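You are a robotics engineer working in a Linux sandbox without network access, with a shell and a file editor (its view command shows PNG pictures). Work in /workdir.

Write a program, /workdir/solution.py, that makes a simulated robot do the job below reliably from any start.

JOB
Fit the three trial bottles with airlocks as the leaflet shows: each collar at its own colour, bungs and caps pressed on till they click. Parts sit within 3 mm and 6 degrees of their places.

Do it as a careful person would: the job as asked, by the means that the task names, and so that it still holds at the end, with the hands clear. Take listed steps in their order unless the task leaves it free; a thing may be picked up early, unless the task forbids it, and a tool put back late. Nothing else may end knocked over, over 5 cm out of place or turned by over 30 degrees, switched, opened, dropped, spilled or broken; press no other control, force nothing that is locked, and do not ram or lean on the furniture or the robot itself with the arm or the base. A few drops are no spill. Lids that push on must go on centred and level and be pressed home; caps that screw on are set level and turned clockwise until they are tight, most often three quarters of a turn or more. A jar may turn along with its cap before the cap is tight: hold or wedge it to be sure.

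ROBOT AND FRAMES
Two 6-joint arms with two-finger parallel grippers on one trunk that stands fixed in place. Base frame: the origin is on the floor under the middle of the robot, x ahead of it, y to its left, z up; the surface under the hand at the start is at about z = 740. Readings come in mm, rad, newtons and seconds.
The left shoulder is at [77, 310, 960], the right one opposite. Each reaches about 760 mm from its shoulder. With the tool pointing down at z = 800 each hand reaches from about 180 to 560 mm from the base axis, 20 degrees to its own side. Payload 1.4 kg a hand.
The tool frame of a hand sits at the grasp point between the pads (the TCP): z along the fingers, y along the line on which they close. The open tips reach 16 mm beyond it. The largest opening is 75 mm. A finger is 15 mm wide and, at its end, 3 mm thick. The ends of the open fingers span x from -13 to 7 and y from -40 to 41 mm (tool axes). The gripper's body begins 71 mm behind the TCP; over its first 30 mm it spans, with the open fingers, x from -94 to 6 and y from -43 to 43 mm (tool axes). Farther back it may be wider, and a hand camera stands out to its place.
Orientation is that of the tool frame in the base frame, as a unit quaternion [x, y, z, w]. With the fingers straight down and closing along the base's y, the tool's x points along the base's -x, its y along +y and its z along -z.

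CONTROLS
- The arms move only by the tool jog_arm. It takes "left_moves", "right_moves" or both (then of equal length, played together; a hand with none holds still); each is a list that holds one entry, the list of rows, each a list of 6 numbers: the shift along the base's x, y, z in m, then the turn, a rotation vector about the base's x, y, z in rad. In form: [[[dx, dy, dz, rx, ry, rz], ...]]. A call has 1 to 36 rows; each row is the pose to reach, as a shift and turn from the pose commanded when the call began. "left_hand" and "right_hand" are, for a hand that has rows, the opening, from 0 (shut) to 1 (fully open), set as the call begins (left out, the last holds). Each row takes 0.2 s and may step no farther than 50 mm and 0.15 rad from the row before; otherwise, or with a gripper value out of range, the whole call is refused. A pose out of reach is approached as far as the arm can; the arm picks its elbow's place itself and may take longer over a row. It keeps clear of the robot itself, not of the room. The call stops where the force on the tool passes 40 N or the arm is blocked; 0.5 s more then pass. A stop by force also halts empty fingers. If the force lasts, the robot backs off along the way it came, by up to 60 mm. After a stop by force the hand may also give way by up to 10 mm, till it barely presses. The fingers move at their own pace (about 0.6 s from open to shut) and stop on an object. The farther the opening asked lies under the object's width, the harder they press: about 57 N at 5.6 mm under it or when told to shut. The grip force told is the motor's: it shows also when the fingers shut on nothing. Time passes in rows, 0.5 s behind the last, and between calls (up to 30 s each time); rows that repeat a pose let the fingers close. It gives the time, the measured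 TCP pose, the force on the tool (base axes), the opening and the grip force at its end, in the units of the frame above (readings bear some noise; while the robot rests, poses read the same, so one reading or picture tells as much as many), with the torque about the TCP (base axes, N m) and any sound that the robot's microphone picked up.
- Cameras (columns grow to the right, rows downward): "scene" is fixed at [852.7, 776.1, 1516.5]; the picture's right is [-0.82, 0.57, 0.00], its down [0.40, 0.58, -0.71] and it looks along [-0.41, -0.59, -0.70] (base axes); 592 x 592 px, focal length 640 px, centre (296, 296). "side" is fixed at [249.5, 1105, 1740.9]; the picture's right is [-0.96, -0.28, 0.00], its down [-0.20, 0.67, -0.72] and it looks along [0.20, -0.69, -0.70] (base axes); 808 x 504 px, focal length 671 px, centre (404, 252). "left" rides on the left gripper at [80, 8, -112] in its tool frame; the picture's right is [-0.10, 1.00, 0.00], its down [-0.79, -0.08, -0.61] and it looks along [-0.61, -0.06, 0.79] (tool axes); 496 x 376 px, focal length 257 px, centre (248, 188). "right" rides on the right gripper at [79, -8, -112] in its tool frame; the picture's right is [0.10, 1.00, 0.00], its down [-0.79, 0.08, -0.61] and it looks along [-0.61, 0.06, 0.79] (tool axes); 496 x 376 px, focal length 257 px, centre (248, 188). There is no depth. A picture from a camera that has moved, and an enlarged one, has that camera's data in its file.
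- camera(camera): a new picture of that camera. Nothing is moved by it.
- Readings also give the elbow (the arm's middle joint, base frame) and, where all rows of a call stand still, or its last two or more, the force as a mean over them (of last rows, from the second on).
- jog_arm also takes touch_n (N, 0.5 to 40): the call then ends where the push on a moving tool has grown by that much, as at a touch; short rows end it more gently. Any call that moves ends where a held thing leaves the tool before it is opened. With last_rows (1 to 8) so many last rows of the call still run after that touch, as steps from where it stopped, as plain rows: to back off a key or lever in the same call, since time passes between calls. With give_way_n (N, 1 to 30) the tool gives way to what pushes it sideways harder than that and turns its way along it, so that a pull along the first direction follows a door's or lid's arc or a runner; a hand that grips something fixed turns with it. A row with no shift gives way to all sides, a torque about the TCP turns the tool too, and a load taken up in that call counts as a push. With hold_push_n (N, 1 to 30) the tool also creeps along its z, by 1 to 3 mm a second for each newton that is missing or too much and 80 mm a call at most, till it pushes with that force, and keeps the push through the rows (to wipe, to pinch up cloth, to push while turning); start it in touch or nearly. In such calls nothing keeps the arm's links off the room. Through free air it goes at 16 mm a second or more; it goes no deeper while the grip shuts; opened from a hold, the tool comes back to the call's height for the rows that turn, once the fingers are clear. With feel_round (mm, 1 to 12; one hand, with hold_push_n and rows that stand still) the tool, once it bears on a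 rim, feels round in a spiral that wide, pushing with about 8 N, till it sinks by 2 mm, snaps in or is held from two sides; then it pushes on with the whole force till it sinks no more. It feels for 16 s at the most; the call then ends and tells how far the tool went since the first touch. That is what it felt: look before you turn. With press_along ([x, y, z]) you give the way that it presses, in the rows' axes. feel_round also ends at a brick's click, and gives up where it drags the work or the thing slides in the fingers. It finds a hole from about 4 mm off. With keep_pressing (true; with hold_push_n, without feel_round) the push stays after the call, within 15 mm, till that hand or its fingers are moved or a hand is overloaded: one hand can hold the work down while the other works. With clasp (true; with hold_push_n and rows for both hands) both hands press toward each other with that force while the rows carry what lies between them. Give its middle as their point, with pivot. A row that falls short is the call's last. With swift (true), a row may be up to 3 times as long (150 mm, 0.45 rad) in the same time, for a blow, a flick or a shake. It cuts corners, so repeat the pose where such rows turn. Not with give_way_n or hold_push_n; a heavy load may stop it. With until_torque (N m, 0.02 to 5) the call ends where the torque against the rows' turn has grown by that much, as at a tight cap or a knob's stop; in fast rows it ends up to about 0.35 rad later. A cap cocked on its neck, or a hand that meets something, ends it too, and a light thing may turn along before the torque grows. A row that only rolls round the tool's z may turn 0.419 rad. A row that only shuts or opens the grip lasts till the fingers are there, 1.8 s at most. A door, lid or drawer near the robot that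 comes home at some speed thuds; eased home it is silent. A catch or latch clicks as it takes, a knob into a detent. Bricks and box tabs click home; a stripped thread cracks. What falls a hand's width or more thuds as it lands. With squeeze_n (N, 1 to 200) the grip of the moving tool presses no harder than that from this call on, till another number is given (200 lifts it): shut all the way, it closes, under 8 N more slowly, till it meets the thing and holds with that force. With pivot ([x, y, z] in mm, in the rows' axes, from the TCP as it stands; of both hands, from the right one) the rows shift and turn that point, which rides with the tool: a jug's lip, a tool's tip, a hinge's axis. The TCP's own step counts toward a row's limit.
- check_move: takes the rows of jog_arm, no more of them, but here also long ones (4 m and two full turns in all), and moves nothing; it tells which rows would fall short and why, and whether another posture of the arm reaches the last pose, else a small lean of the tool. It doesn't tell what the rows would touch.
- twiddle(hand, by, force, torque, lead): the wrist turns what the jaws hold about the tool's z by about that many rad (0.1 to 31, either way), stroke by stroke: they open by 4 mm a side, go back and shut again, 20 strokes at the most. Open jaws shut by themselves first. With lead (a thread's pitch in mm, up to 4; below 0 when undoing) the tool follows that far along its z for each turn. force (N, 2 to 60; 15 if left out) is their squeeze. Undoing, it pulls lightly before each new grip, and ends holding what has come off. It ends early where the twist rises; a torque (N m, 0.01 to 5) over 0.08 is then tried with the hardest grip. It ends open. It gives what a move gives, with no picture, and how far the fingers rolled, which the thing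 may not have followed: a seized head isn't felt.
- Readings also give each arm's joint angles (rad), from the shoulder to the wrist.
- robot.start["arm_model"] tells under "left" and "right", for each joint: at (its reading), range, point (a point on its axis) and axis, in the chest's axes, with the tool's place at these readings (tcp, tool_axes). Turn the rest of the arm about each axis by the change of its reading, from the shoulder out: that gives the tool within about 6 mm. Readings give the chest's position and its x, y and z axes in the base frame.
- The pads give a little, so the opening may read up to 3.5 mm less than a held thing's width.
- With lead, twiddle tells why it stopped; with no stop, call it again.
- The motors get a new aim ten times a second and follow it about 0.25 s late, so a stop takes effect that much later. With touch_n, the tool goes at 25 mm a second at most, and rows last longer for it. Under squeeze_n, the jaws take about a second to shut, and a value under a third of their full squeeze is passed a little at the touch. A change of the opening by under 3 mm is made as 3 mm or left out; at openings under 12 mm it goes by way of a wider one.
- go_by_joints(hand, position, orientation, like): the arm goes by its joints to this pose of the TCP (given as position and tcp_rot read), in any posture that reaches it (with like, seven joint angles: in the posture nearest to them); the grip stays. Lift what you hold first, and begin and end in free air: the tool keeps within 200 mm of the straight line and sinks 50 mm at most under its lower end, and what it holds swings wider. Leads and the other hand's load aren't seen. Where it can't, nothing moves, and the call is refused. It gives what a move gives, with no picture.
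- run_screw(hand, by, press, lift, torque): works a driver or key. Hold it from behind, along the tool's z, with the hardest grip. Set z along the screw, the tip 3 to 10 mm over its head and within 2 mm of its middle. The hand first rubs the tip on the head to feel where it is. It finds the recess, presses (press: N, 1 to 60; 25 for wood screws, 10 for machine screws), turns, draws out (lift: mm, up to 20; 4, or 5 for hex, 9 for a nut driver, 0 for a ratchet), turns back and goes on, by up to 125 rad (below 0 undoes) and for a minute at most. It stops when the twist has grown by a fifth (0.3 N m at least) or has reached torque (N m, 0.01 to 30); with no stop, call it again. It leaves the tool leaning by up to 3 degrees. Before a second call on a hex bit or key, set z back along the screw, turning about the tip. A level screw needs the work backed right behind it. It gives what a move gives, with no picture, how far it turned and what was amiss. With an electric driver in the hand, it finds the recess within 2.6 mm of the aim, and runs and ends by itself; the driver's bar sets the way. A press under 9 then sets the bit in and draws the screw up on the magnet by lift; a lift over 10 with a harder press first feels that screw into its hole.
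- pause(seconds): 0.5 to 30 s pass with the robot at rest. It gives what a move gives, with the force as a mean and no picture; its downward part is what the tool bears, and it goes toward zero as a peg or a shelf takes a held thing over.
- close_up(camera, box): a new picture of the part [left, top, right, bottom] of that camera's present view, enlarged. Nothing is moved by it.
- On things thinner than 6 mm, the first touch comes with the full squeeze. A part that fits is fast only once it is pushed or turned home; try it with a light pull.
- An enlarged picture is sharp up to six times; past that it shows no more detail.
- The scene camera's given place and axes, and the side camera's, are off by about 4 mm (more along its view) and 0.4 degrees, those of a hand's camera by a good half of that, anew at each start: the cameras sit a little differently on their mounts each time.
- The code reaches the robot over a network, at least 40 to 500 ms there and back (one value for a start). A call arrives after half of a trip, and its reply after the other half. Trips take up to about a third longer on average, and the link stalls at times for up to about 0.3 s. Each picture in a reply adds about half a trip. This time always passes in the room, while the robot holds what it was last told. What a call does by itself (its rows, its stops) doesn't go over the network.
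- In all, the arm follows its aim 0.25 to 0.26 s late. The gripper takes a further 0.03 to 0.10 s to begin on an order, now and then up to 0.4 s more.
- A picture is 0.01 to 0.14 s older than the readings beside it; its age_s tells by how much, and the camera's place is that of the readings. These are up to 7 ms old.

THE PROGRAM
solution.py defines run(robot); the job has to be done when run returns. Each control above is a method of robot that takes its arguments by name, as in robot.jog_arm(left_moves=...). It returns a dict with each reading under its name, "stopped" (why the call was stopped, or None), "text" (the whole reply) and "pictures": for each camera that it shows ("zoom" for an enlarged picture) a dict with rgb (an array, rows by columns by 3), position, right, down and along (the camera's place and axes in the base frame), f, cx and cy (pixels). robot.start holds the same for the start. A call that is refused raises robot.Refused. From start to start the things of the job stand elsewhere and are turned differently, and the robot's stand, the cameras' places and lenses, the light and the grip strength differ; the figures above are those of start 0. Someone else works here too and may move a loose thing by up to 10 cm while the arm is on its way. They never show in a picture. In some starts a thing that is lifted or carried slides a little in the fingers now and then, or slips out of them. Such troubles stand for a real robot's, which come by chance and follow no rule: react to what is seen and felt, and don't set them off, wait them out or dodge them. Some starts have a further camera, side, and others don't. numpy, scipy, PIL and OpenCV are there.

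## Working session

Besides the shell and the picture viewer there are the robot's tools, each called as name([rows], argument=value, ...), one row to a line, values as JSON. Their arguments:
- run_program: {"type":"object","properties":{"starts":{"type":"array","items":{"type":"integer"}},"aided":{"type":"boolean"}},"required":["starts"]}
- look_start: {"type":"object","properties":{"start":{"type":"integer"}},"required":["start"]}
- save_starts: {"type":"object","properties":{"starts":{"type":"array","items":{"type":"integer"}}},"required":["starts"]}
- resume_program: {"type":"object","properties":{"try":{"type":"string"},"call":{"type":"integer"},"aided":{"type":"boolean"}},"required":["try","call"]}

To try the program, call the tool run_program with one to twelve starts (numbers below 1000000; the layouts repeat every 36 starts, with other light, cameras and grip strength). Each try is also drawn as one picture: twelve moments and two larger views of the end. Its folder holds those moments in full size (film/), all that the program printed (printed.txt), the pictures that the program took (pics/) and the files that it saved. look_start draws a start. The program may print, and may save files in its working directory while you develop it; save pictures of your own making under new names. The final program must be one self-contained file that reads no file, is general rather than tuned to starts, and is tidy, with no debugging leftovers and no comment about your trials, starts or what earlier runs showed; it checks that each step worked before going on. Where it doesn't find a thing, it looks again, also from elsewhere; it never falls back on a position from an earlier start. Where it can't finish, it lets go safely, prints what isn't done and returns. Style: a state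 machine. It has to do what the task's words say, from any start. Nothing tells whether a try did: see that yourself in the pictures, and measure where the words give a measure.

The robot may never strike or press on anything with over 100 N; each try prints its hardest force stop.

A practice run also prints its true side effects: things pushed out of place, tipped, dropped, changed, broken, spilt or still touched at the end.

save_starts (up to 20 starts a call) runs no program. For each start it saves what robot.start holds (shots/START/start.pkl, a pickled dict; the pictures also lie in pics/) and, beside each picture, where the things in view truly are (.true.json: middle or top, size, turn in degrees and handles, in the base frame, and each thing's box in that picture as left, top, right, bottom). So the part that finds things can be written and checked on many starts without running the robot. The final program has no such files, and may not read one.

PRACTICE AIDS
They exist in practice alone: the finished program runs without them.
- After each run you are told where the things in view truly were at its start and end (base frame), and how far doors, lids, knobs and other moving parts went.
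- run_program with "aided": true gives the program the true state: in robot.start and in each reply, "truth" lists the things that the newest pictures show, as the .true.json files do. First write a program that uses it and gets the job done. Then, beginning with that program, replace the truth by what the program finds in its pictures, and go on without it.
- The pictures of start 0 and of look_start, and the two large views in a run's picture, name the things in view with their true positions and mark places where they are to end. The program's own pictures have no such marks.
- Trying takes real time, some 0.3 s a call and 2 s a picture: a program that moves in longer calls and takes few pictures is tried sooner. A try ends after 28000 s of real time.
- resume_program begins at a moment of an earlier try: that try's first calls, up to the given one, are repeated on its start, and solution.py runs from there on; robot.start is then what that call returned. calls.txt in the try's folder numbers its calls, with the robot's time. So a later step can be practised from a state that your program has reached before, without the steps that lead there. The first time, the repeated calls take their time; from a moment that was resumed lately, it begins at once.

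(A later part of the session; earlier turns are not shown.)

```bash
cd /workdir; cat src/40_robot.py src/70_rig.py
```

```text
# ---------------------------------------------------------------------------------------------
# The robot: kinematics, cameras and arms
# ---------------------------------------------------------------------------------------------

SHOULDER_REACH, UPPER_ARM, FOREARM, WRIST = 20.0, 264.0, np.array([-60.0, 0, 245]), 74.0
TOOL = np.array([44, 0, 166.3])
JOINT_LIMITS = np.array([[-2.0, -1.45, 0.45, -1.5, -1.4, -2.02], [2.0, 2.0, 2.95, 1.5, 1.4, 2.02]])
COMPLIANCE = np.array([0.2, 0.2, 0.24, 3.0, 4.8, 4.8]) * DEG  # per N m
RUN_UP = np.array([0.4, 0.9, 1.4, 1.8, 1.4, 1.4]) * DEG       # takes up the friction's slack


class Hitch(Exception):
    """A step did not work."""


class Lost(Hitch):
    """A part is not where it should be."""

    def __init__(self, part, how):
        super().__init__(f"the {part.kind} {how}")
        self.part = part


def link_poses(joints):
    """Poses of the upper arm, forearm, wrist and tool in the shoulder's frame."""
    swing, lift, elbow, pitch, yaw, roll = np.moveaxis(joints, -1, 0)
    upper = turn(UP, swing) @ shift(SHOULDER_REACH * EX) @ turn(EY, lift)
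    fore = upper @ shift(UPPER_ARM * UP) @ turn(EY, elbow)
    wrist = fore @ shift(FOREARM) @ turn(EY, pitch) @ shift(WRIST * UP)
    return upper, fore, wrist, wrist @ turn(EX, yaw) @ turn(UP, roll) @ shift(TOOL)


def stretch(elbow):
    """How far the wrist is from the shoulder."""
    return norm(apply(turn(EY, elbow), FOREARM) + UPPER_ARM * UP)


def joints_for(tool):
    """The elbow-up joint angles for tool poses in the shoulder's frame; straight if too far."""
    wrist = apply(tool, -TOOL)
    swing = np.arctan2(wrist[..., 1], wrist[..., 0])
    axes = turn(UP, -swing) @ tool
    pitch = np.arctan2(axes[..., 0, 2], axes[..., 2, 2]) % (2 * np.pi)
    out = norm(wrist[..., :2]) - SHOULDER_REACH - WRIST * np.sin(pitch)
    rise, fore = wrist[..., 2] - WRIST * np.cos(pitch), norm(FOREARM)
    bend = np.arccos(np.clip((out ** 2 + rise ** 2 - UPPER_ARM ** 2 - fore ** 2)
                             / (2 * UPPER_ARM * fore), -1, 1))
    lift = np.arctan2(out, rise) - np.arctan2(fore * np.sin(bend), UPPER_ARM + fore * np.cos(bend))
    elbow = bend - np.arctan2(FOREARM[0], FOREARM[2])
    return np.stack([swing, lift, elbow, pitch - lift - elbow,
                     np.arcsin(np.clip(-axes[..., 1, 2], -1, 1)),
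                     np.arctan2(axes[..., 1, 0], axes[..., 1, 1])], -1)


class Camera:
    """A fixed camera. The errors of its told pose are learnt from sightings of the stand."""

    spread = np.r_[[5.0] * 3, [0.4 * DEG] * 3]

    def __init__(self, robot, name):
        self.robot, self.name = robot, name
        self.first = robot.start["pictures"][name]
        self.errors, self.sightings = np.zeros(len(self.spread)), []

    def told(self):
        return camera_pose(self.first)

    def corrected(self, told, errors):
        return nudge(told, errors)

    def learn(self, view, seen, stand):
        """Take in that the stand was fitted as `seen` in a view of this camera."""
        floor = np.diag(np.r_[[0.4] * 3, [0.15 * DEG] * 3] ** 2)
        weight = np.linalg.cholesky(np.linalg.inv(seen.covariance + floor)).T
        self.sightings.append((camera_pose(view.picture), inverse(view.pose) @ seen.thing.pose,
                               stand.pose, weight))

        def misfit(scaled):
            return np.concatenate([scaled] + [
                weight @ twist_between(truth, self.corrected(told, scaled * self.spread) @ relative)
                for told, relative, truth, weight in self.sightings])

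        solution = least_squares(misfit, self.errors / self.spread, loss="soft_l1", f_scale=2.5)
        self.errors = solution.x * self.spread

    def present(self):
        """A view with the camera's present pose, to aim with."""
        return View(self.first, self.corrected(self.told(), self.errors))

    def take(self, window=None):
        """A new picture: all of it, or the window [left, top, right, bottom] enlarged."""
        if window is None:
            picture = self.robot.camera(camera=self.name)["pictures"][self.name]
        else:
            window = [int(round(edge)) for edge in window]
            picture = self.robot.close_up(camera=self.name, box=window)["pictures"]["zoom"]
        return View(picture, self.corrected(camera_pose(picture), self.errors))

    def window(self, points, border):
        """The window that shows these points with a border in mm, or None if they are outside."""
        view = self.present()
        pixels, middle = view.project(points), points.mean(0)
        if not view.shows(middle[None])[0]:
            return None
        low, high = pixels.min(0), pixels.max(0)
        half = ((high - low) / 2 + border * view.scale(middle)) / view.size
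        half = np.clip(half.max(), 1 / 12, 1 / 2) * view.size
        centre = np.clip((low + high) / 2, half, view.size - half)
        return np.r_[centre - half, centre + half]


class Arm(Camera):
    """An arm with its hand camera. Joint angles are as read; poses are true ones.

    Its errors are those of the joint readings, of the shoulder's place and lean, of the tool's
    place and of the camera's lean. Friction makes each joint trail its aim; the moves allow for it.
    """

    spread = np.r_[np.array([1, 1, 1, 4, 1.5, 3]) * DEG, [18.0] * 3, [0.6 * DEG] * 2,
                   [1.5] * 3, [0.25 * DEG] * 3]

    def __init__(self, robot, name):
        super().__init__(robot, name)
        self.side = 1 if name == "left" else -1
        self.shoulder = np.array(robot.start["chest position"]) + [60, 300 * self.side, 0]
        self.read(robot.start)
        self.told_mount = self.mount = inverse(self.read_pose(self.joints)) @ camera_pose(self.first)
        self.aim, self.adrift, self.trim = self.joints, True, np.zeros(3)
        self.held, self.held_width, self.snaps = None, 0.0, 0
        self.play = np.array([0.08, 0.22, 0.15, 0.45, 0.5, 0.5]) * DEG

    def read(self, reply):
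        rotation = Rotation.from_quat(reply[f"{self.name}_tcp_rot"]).as_rotvec()
        self.joints = joints_for(shift(reply[f"{self.name}_position"] - self.shoulder) @ turn(rotation))
        self.width = reply[f"{self.name}_gripper_width"]
        self.reply = reply

    def read_pose(self, joints):
        return shift(self.shoulder) @ link_poses(joints)[-1]

    def base(self, errors):
        return shift(self.shoulder + errors[6:9] + self.trim) @ turn(np.r_[errors[9:11], 0])

    def told(self):
        return self.read_pose(self.joints) @ self.told_mount

    def corrected(self, told, errors):
        joints = joints_for(shift(-self.shoulder) @ told @ inverse(self.told_mount))
        tool = self.base(errors) @ link_poses(joints + errors[:6])[-1]
        return tool @ nudge(np.eye(4), errors[11:]) @ self.mount

    def check_mount(self):
        """Learn where the camera truly sits from the edges of the open fingers."""
        view = View(self.take().picture, self.told_mount)
        view.doubt = 0.01
        guesses = [Thing("fingers", OPEN_FINGERS, shift(deeper * view.pose[:3, 2])) for deeper in range(-8, 9, 2)]
        seen = best_fit(guesses, [view], 6, leeway(3, 1e-4), (2, 1.5, 1, 1))
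        if seen.match > 0.55:
            self.mount = inverse(seen.thing.pose) @ self.told_mount
        return seen.match > 0.55

    def pose(self, joints=None):
        joints = self.joints if joints is None else joints
        return self.base(self.errors) @ link_poses(joints + self.errors[:6])[-1] @ shift(self.errors[11:14])

    def solve(self, poses):
        """The joint angles for tool poses, and the room left to their limits.

        The room is in rad, or in tenths of a metre by which the arm could still stretch.
        """
        true = joints_for(inverse(self.base(self.errors)) @ poses @ shift(-self.errors[11:14]))
        joints = true - self.errors[:6]
        low, high = np.minimum(joints, true), np.maximum(joints, true)
        room = np.minimum(low - JOINT_LIMITS[0], JOINT_LIMITS[1] - high).min(-1)
        return joints, np.minimum(room, (stretch(JOINT_LIMITS[0, 2]) - stretch(low[..., 2])) / 100)

    def balls(self, joints, opening):
        """The centres and radii of balls that fill the arm, finger tips first."""
        hand = np.vstack([FINGER_BALLS, FINGER_BALLS * [1, -1, 1, 1], HAND_BALLS,
                          CAMERA_BALL * [1, self.side, 1, 1]])
        groups = (hand, WRIST_BALLS, FOREARM_BALLS, UPPER_ARM_BALLS)
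        upper, fore, wrist, tool = (self.base(self.errors) @ link for link in link_poses(joints + self.errors[:6]))
        links = (tool @ shift(self.errors[11:14]), wrist, fore, upper)
        centres = np.concatenate([apply(link, group[:, :3]) for link, group in zip(links, groups)], -2)
        outward, count = (tool[..., :3, 1] * np.asarray(opening)[..., None] / 2)[..., None, :], len(FINGER_BALLS)
        centres[..., :count, :] += outward
        centres[..., count:2 * count, :] -= outward
        return centres, np.vstack(groups)[:, 3]

    def bulk(self, joints=None):
        """The arm as an obstacle: as it stands now, or at these joint angles."""
        balls = self.balls(self.joints if joints is None else joints, self.width)
        return Thing("arm", Balls(np.column_stack(balls)), np.eye(4))

    def fingers(self):
        return [Thing("finger", block, self.pose() @ shift(side * self.width / 2 * EY))
                for side, blocks in FINGER_BLOCKS.items() for block in blocks]

    def load(self):
        """The held part, where it is now."""
        return self.held.at(self.pose() @ self.held.pose)

    def jog(self, path, **options):
        """Play one row for each set of joint angles; returns whether all were played."""
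        for first in range(0, len(path), 36):
            start, piece = self.read_pose(self.aim), np.array(path[first:first + 36])
            rows = [(twist_between(start, pose) * [1e-3, 1e-3, 1e-3, 1, 1, 1]).tolist()
                    for pose in self.read_pose(piece)]
            self.read(self.robot.jog_arm(**{f"{self.name}_moves": [rows]}, **options))
            self.snaps += "snap" in self.reply["text"]
            stopped = self.reply["stopped"] or "out of reach" in self.reply["text"]
            self.aim, self.adrift = (self.joints, True) if stopped else (piece[-1], self.adrift)
            if self.held is not None and self.width < 0.7 * self.held_width:
                part, self.held = self.load(), None
                raise Lost(part, "slipped out of the grip")
            if stopped:
                return False
        return True

    def timed(self, corners, pace):
        """Rows through these joint angles, at most `pace` mm apart and eased at every corner."""
        rows = []
        for start, end in zip(corners, corners[1:]):
            poses = self.read_pose(np.linspace(start, end, 13))
            steps = np.array([twist_between(a, b) for a, b in zip(poses, poses[1:])])
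            length = 12 * max(norm(steps[:, :3]).max(), 330 * norm(steps[:, 3:]).max())
            count = int(length / pace) + 1 + (length > pace)
            strides = np.minimum(np.minimum(np.arange(count), np.arange(count)[::-1]) + 0.5, 1)
            rows += list(start + (np.cumsum(strides) / strides.sum())[:, None] * (end - start))
        return rows

    def go(self, corners, pace=42.0, touching=False):
        """Move through joint angles, aiming past the last by the friction's lag.

        A move that ends in free air shows where the motors' aim truly lies, and what the lag is.
        """
        corners = [self.joints] + list(corners)
        heading = np.tanh((corners[-1] - corners[-2]) / (0.12 * DEG))
        aim = corners[-1] + self.play * heading
        if not self.jog(self.timed([self.aim] + corners[1:-1] + [aim], pace) + [aim]):
            return False
        missed = corners[-1] - self.joints
        if touching:
            return True
        if self.adrift:
            self.aim, self.adrift = self.aim - missed, False
        elif pace < 12:
            missed = np.clip(missed, -DEG, DEG) * heading ** 2
            self.aim = self.aim - 0.4 * missed
            self.play = np.clip(self.play + 0.1 * missed * heading, 0.03 * DEG, DEG)
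        return True

    def glide(self, pose, pace=14.0, touching=False):
        """Move the tool straight to a pose, as far as the joints allow; False if it was stopped."""
        start = self.pose()
        twist = twist_between(start, pose)
        shares = np.linspace(0, 1, 21)
        room = self.solve(np.array([nudge(start, share * twist) for share in shares]))[1]
        share = shares[np.cumprod(room >= min(room[0], 0) - 0.005) > 0][-1]
        shares = np.linspace(0, share, int(share * norm(twist[:3]) / 25) + 2)[1:]
        return self.go(self.solve(np.array([nudge(start, part * twist) for part in shares]))[0], pace, touching)

    def short_of(self, pose):
        """The way from where the tool is to a pose."""
        return pose[:3, 3] - self.pose()[:3, 3]

    def settle(self, pose, tolerance):
        """Glide to a pose in free air, and again while the tool stays off it."""
        for _ in range(3):
            if not self.glide(pose, 8):
                return False
            if norm(self.short_of(pose)) < tolerance:
                break
        return True

    def descend(self, pose):
        """Come down on a pose with every joint running one way, so that each lags as it did last time."""
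        joints, above = self.solve(np.array([pose, shift(18 * UP) @ pose]))[0]
        run_up = np.where(above - joints > -0.1 * DEG, 1, -1) * np.maximum(abs(above - joints), RUN_UP)
        aim = self.aim + joints - self.joints
        return self.jog(self.timed([self.aim, aim + run_up, aim + run_up], 12)
                        + self.timed([aim + run_up, aim, aim], 5))

    def creep(self, way, pace=4.0):
        """Go on in a straight line, keeping the lag that the joints have."""
        poses = shift(np.outer(np.linspace(0, 1, int(norm(way) / pace) + 2), way)) @ self.pose()
        aims = self.aim + self.solve(poses)[0] - self.joints
        return self.jog([*aims[1:], aims[-1]])

    def leaning_aim(self, tip, force):
        """The aim at which a point of the tool, held where it is, pushes with a force."""
        levers = (apply(self.pose(self.joints + 1e-4 * np.eye(6)), tip) - apply(self.pose(), tip)) / 1e-4
        return self.aim + COMPLIANCE * (levers @ force) * 1e-3

    def grip(self, opening, squeeze=200):
        """Set the fingers, with the aim eased so that the arm stays where it is."""
        if opening > 0:
            self.held = None
        eased = self.aim + np.clip(self.joints - self.aim, -self.play, self.play)
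        self.jog([eased], squeeze_n=squeeze, **{f"{self.name}_hand": min(float(opening) / OPEN, 1.0)})
# ---------------------------------------------------------------------------------------------
# The two arms and the scene camera, working together
# ---------------------------------------------------------------------------------------------

class Rig:
    """Moves the arms about among the things on the bench, and takes pictures of them."""

    def __init__(self, robot, bench):
        self.bench = bench
        self.arms = [Arm(robot, "left"), Arm(robot, "right")]
        self.scene, self.watcher = Camera(robot, "scene"), None

    def other(self, arm):
        return self.arms[arm is self.arms[0]]

    def space(self, arm):
        return Space(arm, self.bench.obstacles() + [self.other(arm).bulk()])

    def move(self, arm, joints):
        """Take an arm to these joint angles by a free way."""
        for _ in range(2):
            space = self.space(arm)
            way = space.path(arm.joints, joints, 20) or space.path(arm.joints, joints, 9)
            if way is None:
                raise Hitch(f"the {arm.name} arm has no free way")
            if arm.go(way):
                return
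        raise Hitch(f"the {arm.name} arm was stopped on its way")

    def bring(self, arm, pose):
        """Take an arm's tool to a pose by a free way, with the other arm parked."""
        self.park(self.other(arm))
        self.move(arm, arm.solve(pose)[0])

    def withdraw(self, arm):
        """Draw a hand away from whatever it is near, by the straight way that gains most room."""
        space, pose = self.space(arm), arm.pose()
        if space.gaps(arm.joints[None])[0] < 15 or arm.adrift:
            back = -pose[:3, 2]
            ways = np.array([shift(np.outer((10, 25, 40), way)) @ pose for way in (back, UP, unit(back + UP))])
            joints, room = arm.solve(ways)
            merits = [space.gaps(way).sum() for way in joints] - 1000 * (room.min(1) < 0)
            arm.glide(ways[merits.argmax(), -1], 8)

    def lower(self, arm):
        """Lower a hand till it, or what it holds, is about to touch something."""
        poses = shift(-np.arange(0, 450, 3)[:, None] * UP) @ arm.pose()
        free = np.cumprod(self.space(arm).gaps(arm.solve(poses)[0]) > 1)
        arm.glide(poses[max(free.sum() - 1, 0)], 8)

    def park(self, arm):
        home = np.array([arm.side * 1.0, -0.2, 1.75, 1.2, 0, 0])
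        self.watcher = None
        if travel(arm.joints, home) > 30:
            self.move(arm, home)

    def screens(self, camera):
        """The parts of the robot that may stand before a camera."""
        return (self.bench.trunk + [arm.bulk() for arm in self.arms if arm is not camera]
                + [finger for arm in self.arms for finger in arm.fingers()])

    def shoot(self, camera, points=None, border=0.0):
        """A view of these points (or the whole picture); None if they are out of its sight."""
        window = None if points is None else camera.window(points, border)
        if window is None and points is not None:
            return None
        view = camera.take(window)
        view.doubt, view.screens = 4.0 if camera is self.scene else 4.5, self.screens(camera)
        return view

    def views(self, arm, points, border):
        """A hand's view of these points, which sets the frame, and those of other cameras that see them."""
        own = self.shoot(arm, points, border)
        if own is None:
            raise Hitch(f"the work is out of the {arm.name} hand's sight")
        own.doubt = 0.05
        cameras = [camera for camera in (self.watcher,) if camera not in (None, arm)]
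        if self.scene.present().shows(points, self.screens(self.scene)).mean() > (0.6 if cameras else 0.2):
            cameras.append(self.scene)
        others = [self.shoot(camera, points, border + 6) for camera in cameras]
        return [own] + [view for view in others if view is not None]

    def watch(self, arm, points):
        """Bring the other hand to where it sees these points across this hand's line of sight."""
        watcher, sight = self.other(arm), unit(points.mean(0) - arm.present().eye)
        backed = arm.bulk(arm.solve(arm.pose() @ shift(-50 * UP))[0])
        space = Space(watcher, self.bench.obstacles() + [arm.bulk(), backed])
        joints, shown, _ = space.viewpoints(points, (190, 240, 300, 380), np.array([35, 50, 62, 74, 84]) * DEG, 42)
        rays = points.mean(0) - (watcher.pose(joints) @ watcher.mount)[:, :3, 3]
        lever = np.cross(unit(rays), sight)[:, 2] if abs(sight[2]) < 0.8 else norm(np.cross(unit(rays), sight))
        merits = 2 * shown + 1.5 * abs(lever) - norm(rays) / 600 - travel(watcher.joints, joints) / 4000
        merits += space.gaps(joints, 45.0) / 60
        for best in np.argsort(-merits)[:3]:
            way = self.space(watcher).path(watcher.joints, joints[best], 25)
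            if shown[best] > 0.5 and way is not None and watcher.go(way):
                self.watcher = watcher
                return

    def sight_stand(self, camera, lean):
        """Fit the stand in a new picture, sought afresh if the camera may lean; or (None, None)."""
        stand = self.bench.stand
        view = self.shoot(camera, stand.corners, 15 + 450 * lean)
        if view is None:
            return None, None
        view.doubt = 0.01
        return view, find_stand(view, None if lean else stand, lean)

    def pin_stand(self):
        """Find the stand, in the scene picture or else from a hand, and pin the world to it."""
        tries = [(self.scene, None)] + [(arm, x) for x in (380, 520) for arm in self.arms]
        for camera, x in tries:
            if x is not None:
                self.face(camera, grid((x - 100, x + 100), (50, 300), [TABLE_TOP]))
            view = self.shoot(camera)
            seen = find_stand(view, None, 0 if x is None else 6 * DEG)
            if seen is not None:
                self.bench.stand = on_table(seen.thing, view)
                return
            if x is not None:
                self.park(camera)
        raise Hitch("the stand was not found")

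    def calibrate_scene(self):
        view, seen = self.sight_stand(self.scene, 0.0)
        if seen is not None:
            self.scene.learn(view, seen, self.bench.stand)

    def calibrate(self, arm):
        """Learn an arm's errors by looking at the stand from postures far apart."""
        joints, shown, _ = self.space(arm).viewpoints(
            self.bench.stand.corners * [1, 1, 0] + (TABLE_TOP + 32) * UP,
            (250, 330, 410, 500), np.array([10, 25, 40, 52, 62]) * DEG)
        usable, merit = shown >= min(0.5, shown.max()), 8 * shown - travel(arm.joints, joints) / 300
        nearest = np.full(len(joints), np.inf)
        for _ in range(11):
            chosen = joints[merit.argmax()]
            nearest = np.minimum(nearest, norm((joints - chosen) * [1, 1, 1, 1, 1.3, 0.6]))
            merit = nearest * (usable + 0.01)
            try:
                self.move(arm, chosen)
            except Hitch:
                continue
            if arm.mount is arm.told_mount and not arm.check_mount():
                continue
            known = len(arm.sightings)
            view, seen = self.sight_stand(arm, (6 if known == 0 else 3 if known < 3 else 0) * DEG)
            if seen is not None:
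                arm.learn(view, seen, self.bench.stand)
            if len(arm.sightings) >= 7:
                break
        if len(arm.sightings) < 3:
            raise Hitch(f"the {arm.name} hand could not see the stand")

    def face(self, arm, points, distances=(340, 400, 460, 540), anew=False):
        """Bring a hand's camera to where it shows these points best: from above, or anew from any side."""
        joints, shown, slant = self.space(arm).viewpoints(points, distances, np.array([5, 15, 25, 35, 45]) * DEG)
        if not len(joints):
            raise Hitch(f"the {arm.name} hand has no place to look from")
        sides = unit((arm.pose(joints) @ arm.mount)[:, :3, 3] - points.mean(0))
        liked = 0.6 * anew * turn(UP, RANDOM.uniform(0, 2 * np.pi))[:3, 0]
        self.move(arm, joints[np.argmax(shown - 0.35 * slant + sides @ liked - travel(arm.joints, joints) / 8000)])

    def sweep(self, arm, anew):
        """Pictures of an arm's side of the table, strip by strip."""
        middle, views = (470 if arm.side > 0 else -110) - anew * arm.side * RANDOM.uniform(0, 110), []
        for x in (290, 470, 650):
            tiles = [grid((x - 90, x + 90), (y - 95, y + 95), [TABLE_TOP + 45])
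                     for y in middle + np.array([-190, 0, 190])]
            try:
                self.face(arm, np.vstack(tiles), anew=anew)
            except Hitch:
                continue
            views += [self.shoot(arm, tile, 20) for tile in tiles] + [self.shoot(arm)]
        self.park(arm)
        return [view for view in views if view is not None]

    def overview(self):
        """Pictures of the table from the scene camera."""
        views = [self.shoot(self.scene, grid((x - 140, x + 140), (y - 180, y + 180), [TABLE_TOP + 20]))
                 for x in (330, 600) for y in (-160, 190, 540)] + [self.shoot(self.scene)]
        return [view for view in views if view is not None]
```

```bash
cd /workdir; cat src/65_grasping.py src/55_bench.py
```

```text
SPINS = turn(UP, np.arange(24) * np.pi / 12)
GRIP_SLANTS = np.array([0, 12, 24, 36, 45, 54, 65, 78, 90, 105, 118, 130, 140, 148]) * DEG
FINGER_ROOM, RELEASE_ROOM, LIFT, HOVER, REGRIP_COST = 5.5, 4.0, 45.0, 16.0, 9.0
PRESS_OPENING, NO_ROOM = 18.0, 100.0
SUPPORTS = ("table", "board")


@dataclass
class Grips:
    """Ways to hold a part: the tool's poses in its frame, the widths gripped, how far the tool
    has to back off to be well clear of it, and a cost for holding it poorly."""
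    tools: np.ndarray
    widths: np.ndarray
    backs: np.ndarray
    costs: np.ndarray

    def __getitem__(self, index):
        return Grips(*(column[index] for column in vars(self).values()))

    @staticmethod
    def joined(sets):
        return Grips(*map(np.concatenate, zip(*(vars(grips).values() for grips in sets))))


def backing(shape, tools):
    return 50 - apply(inverse(tools), shape.corners)[..., 2].min(-1)


def pinches(shape, settings):
    """Pinches across a part's axis. Those that don't hold it, or bring the hand against it, cost infinitely.

    Each row of settings has a band's radius and ends, then the slant, height, depth, spin and skew.
    """
    radius, low, high, slant, height, depth, spin, skew = settings.T
    tools = (turn(UP, spin) @ shift(np.outer(height - shape.height / 2, UP)) @ turn(EY, np.pi + slant)
             @ shift(-np.outer(depth, UP)) @ turn(UP, skew))
    band = (np.linspace(low, high, 80).T - shape.height / 2)[..., None] * UP
    x, _, z = np.moveaxis(apply(inverse(tools), band), -1, 0)
    contact = (high - low) * ((z < 15.7) & (z > -12) & (x < 5) & (x > 0.83 * z - 19)).mean(1)
    widths = 2 * radius / np.cos(skew) + 20 * abs(np.tan(skew))
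    balls = np.vstack([FINGER_BALLS, FINGER_BALLS * [1, -1, 1, 1], HAND_BALLS + [0, 0, 0, 8], CAMERA_BALL + [0, 0, 0, 8]])
    sides = np.sign(balls[:, 1]) * (np.arange(len(balls)) < 2 * len(FINGER_BALLS))
    centres = apply(tools, balls[:, :3] + np.outer(widths / 2, sides)[..., None] * EY)
    holds = ((shape.distance(centres) - balls[:, 3]).min(1) > -0.6) & (contact >= 3.5) & (widths < OPEN - 12)
    costs = (7 * np.maximum(1 - contact / 10, 0) + 0.1 * np.maximum(depth - 9, 0) + 12 * abs(skew)
             + 2.5 * np.maximum(depth - 12.5, 0) * np.sin(slant) ** 2 + abs(height - shape.height / 2) / 30)
    return Grips(tools, widths, backing(shape, tools), np.where(holds, costs, np.inf))


@cache
def grips_for(kind):
    """Pinches across a part's axis at all slants to it, and for short parts from end to end."""
    shape, slants = PARTS[kind].shape, np.r_[GRIP_SLANTS, -GRIP_SLANTS[1:]]
    grips = pinches(shape, np.array([(*band[:3], *setting, 0, 0) for band in PARTS[kind].bands
                                     for setting in itertools.product(slants, *band[3:])]))
    sets = [grips[np.isfinite(grips.costs)]]
    if 20 < shape.height < 66:
        tools = np.array([turn(UP, spin * 5 * DEG) @ turn(EY, np.pi / 2) @ turn(UP, roll * np.pi) @ shift(-depth * UP)
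                          for spin, roll, depth in itertools.product((-1, 0, 1), (-0.5, 0.5), (6, 12))])
        sets.append(Grips(tools, np.full(12, shape.height), backing(shape, tools), np.full(12, 6.0)))
    return Grips.joined(sets)


def odd_grips(kind, judge, count=24):
    """Pinches for a part that is hard to get at: drawn at random, then bred from those that are judged best."""
    ranges = np.array([[(*band[:3], -GRIP_SLANTS[-1], band[1], band[4][0], 0, -0.5),
                        (*band[:3], GRIP_SLANTS[-1], band[2], 14.5, np.pi / 12, 0.5)] for band in PARTS[kind].bands])
    settings = RANDOM.uniform(ranges[:, 0], ranges[:, 1], (700, *ranges[:, 0].shape)).reshape(-1, 8)
    for spread in (1, 0.7, 0.5, 0.3, 0):
        grips = pinches(PARTS[kind].shape, settings)
        holding = np.flatnonzero(np.isfinite(grips.costs))
        best = holding[np.argsort(judge(grips[holding]) + grips.costs[holding])[:count]]
        changes = spread * RANDOM.normal(0, [0, 0, 0, 0.15, 4, 1.5, 0.1, 0.15], (15, len(best), 8))
        settings = np.vstack([settings[best], *(settings[best] + changes)])
        settings[:, 5], settings[:, 7] = settings[:, 5].clip(0, 15), settings[:, 7].clip(-0.55, 0.55)
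    return grips[best]


def held_grip(arm):
    """The one grip that an arm has on its part."""
    tool = inverse(arm.held.pose)
    width = max(arm.held_width + 1, arm.width)
    return Grips(tool[None], np.array([width]), np.array([backing(arm.held.shape, tool)]), np.zeros(1))


def fingertip(tool):
    """The point between the finger tips that is lowest in a pose of the tool."""
    return np.array([np.clip(-60 * tool[2, 0], -7, 6.5), 0, 16])


def presses_for(shape):
    """Ways to set the finger tips on the middle of a part's top."""
    slants = np.arange(-54, 55, 6) * DEG
    tools = np.array([shift(shape.height / 2 * UP) @ tool @ shift(-fingertip(tool))
                      for tool in turn(EY, np.pi + slants)])
    wrist_levers = apply(tools, -TOOL - WRIST * UP)[:, 0]
    return Grips(tools, np.full(len(tools), PRESS_OPENING), np.full(len(tools), 40.0), abs(wrist_levers) / 15)


@dataclass
class Reach:
    """For each grip, the best tool pose at some site, its cost, and a rank that also grades those without room."""
    tools: np.ndarray
    costs: np.ndarray
    ranks: np.ndarray


def reach(arm, site, grips, obstacles, room, lift, bases=(), near=None, reserve=0.2):
    """How well an arm can hold a part at a site, back off from it, and lift it from there.

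    The fingers stand `room` off the part. They may come close to the supports and the bases.
    `near` is a posture to keep to, and `reserve` the room that the joints should have left.
    """
    tools = site @ SPINS @ grips.tools[:, None]
    tilts = np.arccos(np.clip(-tools[..., 2, 2], -1, 1))
    ranks = np.full(tilts.shape, np.inf)
    rows, columns = np.nonzero(tilts < 100 * DEG)
    rows, columns = (index[arm.solve(tools[rows, columns])[1] > 0.02] for index in (rows, columns))
    poses, backs = tools[rows, columns], grips.backs[rows, None] * UP
    joints, limits = arm.solve(np.array([poses, poses @ shift(-0.3 * backs), poses @ shift(-backs),
                                         shift(lift * UP) @ poses]))
    usable = limits.min(0) > 0.1 * reserve
    rows, columns, joints, limits = rows[usable], columns[usable], joints[:, usable], limits.min(0)[usable]
    if len(rows):
        centres, radii = arm.balls(joints, grips.widths[rows] + 2 * room)
        centres, radii = centres[:, :, :-len(UPPER_ARM_BALLS)], radii[:-len(UPPER_ARM_BALLS)]
        radii = radii + np.clip(0.35 * (radii - 2), 0, 7)
        close = [thing for thing in obstacles if thing.kind in SUPPORTS or thing in bases]
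        loose = [thing for thing in obstacles if thing.kind in PARTS and thing not in close]
        fixed = [thing for thing in obstacles if thing not in close + loose]
        ground = clearance(centres[0], radii, close, 3.0)
        loose, fixed = (clearance(centres, radii, things, 9.0).min(0) for things in (loose, fixed))
        cost = (2 * (tilts[rows, columns] / (45 * DEG)) ** 2 + 25 * reserve * np.maximum(1 - limits / reserve, 0) ** 2
                + 0.5 * (3 - ground) + 10 * (1 - loose / 9) ** 2 + 12 * (1 - fixed / 9) ** 2
                + abs(joints[0, :, 5]) * 0.3)
        if near is not None:
            cost += np.interp(travel(near, joints[2]), (0, 80, 1000), (0, 4, 14))
        lack = np.maximum([0.7 - ground, 0.5 - fixed, -8 - loose], 0).sum(0)
        ranks[rows, columns] = cost + (lack > 0) * (NO_ROOM + 10 * lack)
    best = np.arange(len(ranks)), ranks.argmin(1)
    return Reach(tools[best], np.where(ranks[best] < NO_ROOM, ranks[best], np.inf), ranks[best])


def reach_seat(arm, bench, job, grips, spare=2.0):
    """How well an arm can fit a part with each grip, and watch it go in.

    `spare` is the room wanted between the finger tips and the rim that the part goes into.
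    """
    part, base = PARTS[job[0]], bench.base(*job)
    site = bench.seat(*job) @ shift(part.drop * UP)
    beneath = [thing for (_, colour), thing in bench.fitted.items() if colour == job[1]]
    obstacles = [thing for thing in bench.obstacles() if not (part.drop and thing is base)]
    found = reach(arm, site, grips, obstacles, RELEASE_ROOM, part.depth - part.drop + HOVER + 15, beneath + [base],
                  reserve=0.4)
    slants = np.arccos(np.clip(-grips.tools[:, 2, 2], -1, 1))
    hidden = unit(apply(grips.tools, arm.mount[:3, 3]))[:, 2] > np.cos(21 * DEG)
    found.costs += 4 * hidden + 0.7 * (slants / (45 * DEG)) ** 2
    found.costs[abs(grips.tools[:, 2, 1]) > 0.1] = np.inf
    if job[0] in ("body", "bell"):
        tips = apply(grips.tools, [(-7, 0, 16), (6.5, 0, 16), (-22, 0, -2), (6.5, 0, -12)])[..., 2].min(1)
        found.costs[tips + part.shape.height / 2 < part.depth - part.drop + spare] = np.inf
    return found


def rest_sites(bench, thing, tilts):
    """Poses in which a part could be put down to be gripped anew, with a cost for each."""
    others = [other for other in bench.things() if other is not thing and other.kind != "board"]
    for spot, tilt in itertools.product(bench.free_spots(thing), tilts):
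        for heading in np.arange(8 if tilt % 180 else 1) * np.pi / 4:
            there = resting(thing.kind, spot, heading, tilt * DEG)
            gap = clearance(there.corners, 0, others, 20.0)
            if gap > 9:
                yield there.pose, (20 - gap) / 4 + 3 * (tilt > 0) + 10 * (tilt > 0 and thing.kind == "cap")


@dataclass
class Route:
    """The first leg of a part's way: who takes it how, and to which seat or else which rest."""
    cost: float
    thing: Thing
    arm: Arm
    width: float
    back: float
    tool: np.ndarray
    job: tuple = None
    rest: np.ndarray = None


class Router:
    """Finds the cheapest way to a seat for parts of one kind, by way of rests if that pays.

    Grips like those of the `failed` routes cost more. A `thorough` one tries odd grips too.
    """

    def __init__(self, arms, bench, kind, failed, thorough):
        self.arms, self.bench, sets = arms, bench, [grips_for(kind)]
        for arm, thing in itertools.product(arms * thorough, bench.loose):
            if thing.kind == kind:
                sets.append(odd_grips(kind, lambda grips: self.picks(arm, thing, grips).ranks))
        self.grips = Grips.joined(sets)
        self.dislikes = np.tile(self.grips.costs, (len(arms), 1))
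        for route in failed:
            unlike = norm(self.grips.tools[:, 2, :3] - route.thing.axis @ route.tool[:3, :3]) / (20 * DEG)
            self.dislikes[arms.index(route.arm)] += 7 * np.exp(-unlike ** 2)
        self.jobs = [job for job in bench.due() if job[0] == kind]
        self.seats = np.array([[reach_seat(arm, bench, job, self.grips).costs for arm in arms]
                               for job in self.jobs])
        self.rests = None

    def survey_rests(self, thing):
        """The rests, and the cost of going on by each of them for each arm and grip."""
        obstacles = [other for other in self.bench.obstacles() if other is not thing]
        sites = list(rest_sites(self.bench, thing, PARTS[thing.kind].rests))
        there = np.array([[reach(arm, site, self.grips, obstacles, FINGER_ROOM, LIFT).costs for arm in self.arms]
                          for site, _ in sites]).reshape(-1, *self.seats.shape[1:])
        onward, extras = self.seats.min(0), REGRIP_COST + np.array([cost for _, cost in sites])
        for _ in range(2):
            remaining = (there + self.dislikes + onward).min((1, 2), initial=np.inf)
            by_rest = 0.5 * there + (extras + remaining)[:, None, None]
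            onward = np.minimum(onward, by_rest.min(0, initial=np.inf))
        self.rests = [site for site, _ in sites], by_rest

    def picks(self, arm, thing, grips, near=None):
        """How well an arm can take a loose part with each grip."""
        heading, tilt = np.arctan2(thing.axis[1], thing.axis[0]), angle_between(thing.axis, UP)
        site = leaning(thing.place, heading, tilt) @ turn(UP, -heading * (tilt < 4 * DEG))
        obstacles = [other for other in self.bench.obstacles() if other is not thing]
        return reach(arm, site, grips, obstacles, FINGER_ROOM, LIFT, near=near)

    def route(self, thing, keep=None):
        """The cheapest Route for a loose part; `keep` is an arm that already looks at it."""
        picks = [self.picks(arm, thing, self.grips, arm.joints if arm is keep else None) for arm in self.arms]
        costs = np.array([pick.costs + 5 * (keep not in (None, arm)) for pick, arm in zip(picks, self.arms)])
        costs = costs + self.dislikes
        totals = costs + self.seats
        if totals.min() > costs.min() + REGRIP_COST + self.seats.min() + 4:
            if self.rests is None:
                self.survey_rests(thing)
            totals = np.concatenate([totals, costs + self.rests[1]])
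        goal, hand, grip = np.unravel_index(totals.argmin(), totals.shape)
        raised = apply(shift(14 * UP) @ thing.pose, thing.shape.surface(8))
        covered = clearance(raised, 0, [other for other in self.bench.loose if other is not thing]) < -3
        cost = totals.min() + 30 * covered + 40 * (thing.score < PARTS[thing.kind].sure)
        route = Route(cost, thing, self.arms[hand], self.grips.widths[grip], self.grips.backs[grip],
                      picks[hand].tools[grip])
        if goal < len(self.jobs):
            route.job = self.jobs[goal]
        else:
            route.rest = self.rests[0][goal - len(self.jobs)]
        return route
class Bench:
    """What is known of the things on the table."""

    def __init__(self):
        self.trunk, self.furniture, self.stand = TRUNK, UNSURVEYED, None
        self.loose, self.fitted, self.unsure = [], {}, []

    def things(self):
        if self.furniture is UNSURVEYED:
            return UNSURVEYED
        return self.furniture + [self.stand] + list(self.fitted.values()) + self.loose

    def obstacles(self):
        return self.trunk + [TABLE] + self.things()

    def seat(self, kind, colour):
        """The pose in which a part belongs on the bottle of this colour."""
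        if kind == "stand":
            return self.stand.pose @ shift(WELLS[colour])
        return self.seat(PARTS[kind].base, colour) @ shift(PARTS[kind].rise * UP)

    def base(self, kind, colour):
        return self.stand if kind == "bottle" else self.fitted[PARTS[kind].base, colour]

    def seat_on(self, pose, job):
        """The seat for a job, given the pose in which its base is seen."""
        return pose @ inverse(self.base(*job).pose) @ self.seat(*job)

    def mark_fitted(self, kind, colour):
        self.fitted[kind, colour] = Thing(kind, PARTS[kind].shape, self.seat(kind, colour))

    def take_in(self, found):
        """Note parts that were found: as fitted if they just sit in a seat that is due, else as loose."""
        for thing in found:
            jobs = [job for job in self.due() if job[0] == thing.kind and not PARTS[thing.kind].clicks
                    and norm(thing.place - self.seat(*job)[:3, 3]) < 6 and thing.axis[2] > np.cos(8 * DEG)]
            if jobs:
                self.mark_fitted(*jobs[0])
            else:
                self.loose.append(thing)

    def follow_stand(self, views):
        """Move the stand, with all that is on it, if these views show it somewhere else."""
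        carried = {job: thing.at(inverse(self.stand.pose) @ thing.pose) for job, thing in self.fitted.items()}
        views = [view for view in views if view.shows(self.stand.corners).mean() > 0.6]
        for guess, view in itertools.product((self.stand, None), views):
            seen = find_stand(view, guess, carried=carried.values())
            if seen is not None:
                stand = on_table(seen.thing, view)
                if norm(stand.corners - self.stand.corners).max() > 10:
                    self.stand = stand
                    self.fitted = {job: thing.at(stand.pose @ thing.pose) for job, thing in carried.items()}
                return

    def unfitted(self):
        return [job for step in LEAFLET_STEPS for job in step if job not in self.fitted]

    def due(self):
        """What is left of the first leaflet step that isn't finished."""
        step = next((step for step in LEAFLET_STEPS if not set(step) <= set(self.fitted)), [])
        return [job for job in step if job not in self.fitted]

    def bounds(self):
        """The corners of the area where parts may lie."""
        front = self.furniture[5].place - [170, 0, 0]
        return np.array([front[0], front[1] - 1000]), np.array([front[0] + 560, front[1] + 90])

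    def free_spots(self, without, count=9):
        """Level places with room round them, spread over the boards and the table between."""
        boards = self.furniture[:2]
        corners = np.vstack([board.corners for board in boards])
        outline = cv2.convexHull(np.float32(corners[:, :2]))
        spots = grid(*(np.arange(corners[:, k].min(), corners[:, k].max(), 15) for k in (0, 1)), [TABLE_TOP])
        spots = spots[[cv2.pointPolygonTest(outline, tuple(spot[:2]), True) > 25 for spot in spots]]
        inside = np.max([(board.shape.corners.max(0) - abs(apply(inverse(board.pose), spots)))[:, :2].min(1)
                         for board in boards], axis=0)
        spots[:, 2] += 10 * (inside > 0)
        others = [thing for thing in self.things() if thing.kind != "board" and thing is not without]
        room = np.minimum(abs(inside) + 8, clearance((spots + 10 * UP)[:, None], 0, others, 70.0))
        chosen = []
        while len(chosen) < count and room.max() > without.shape.radius + 12:
            chosen.append(spots[room.argmax()])
            room[norm(spots - chosen[-1]) < 65] = 0
        return chosen
```

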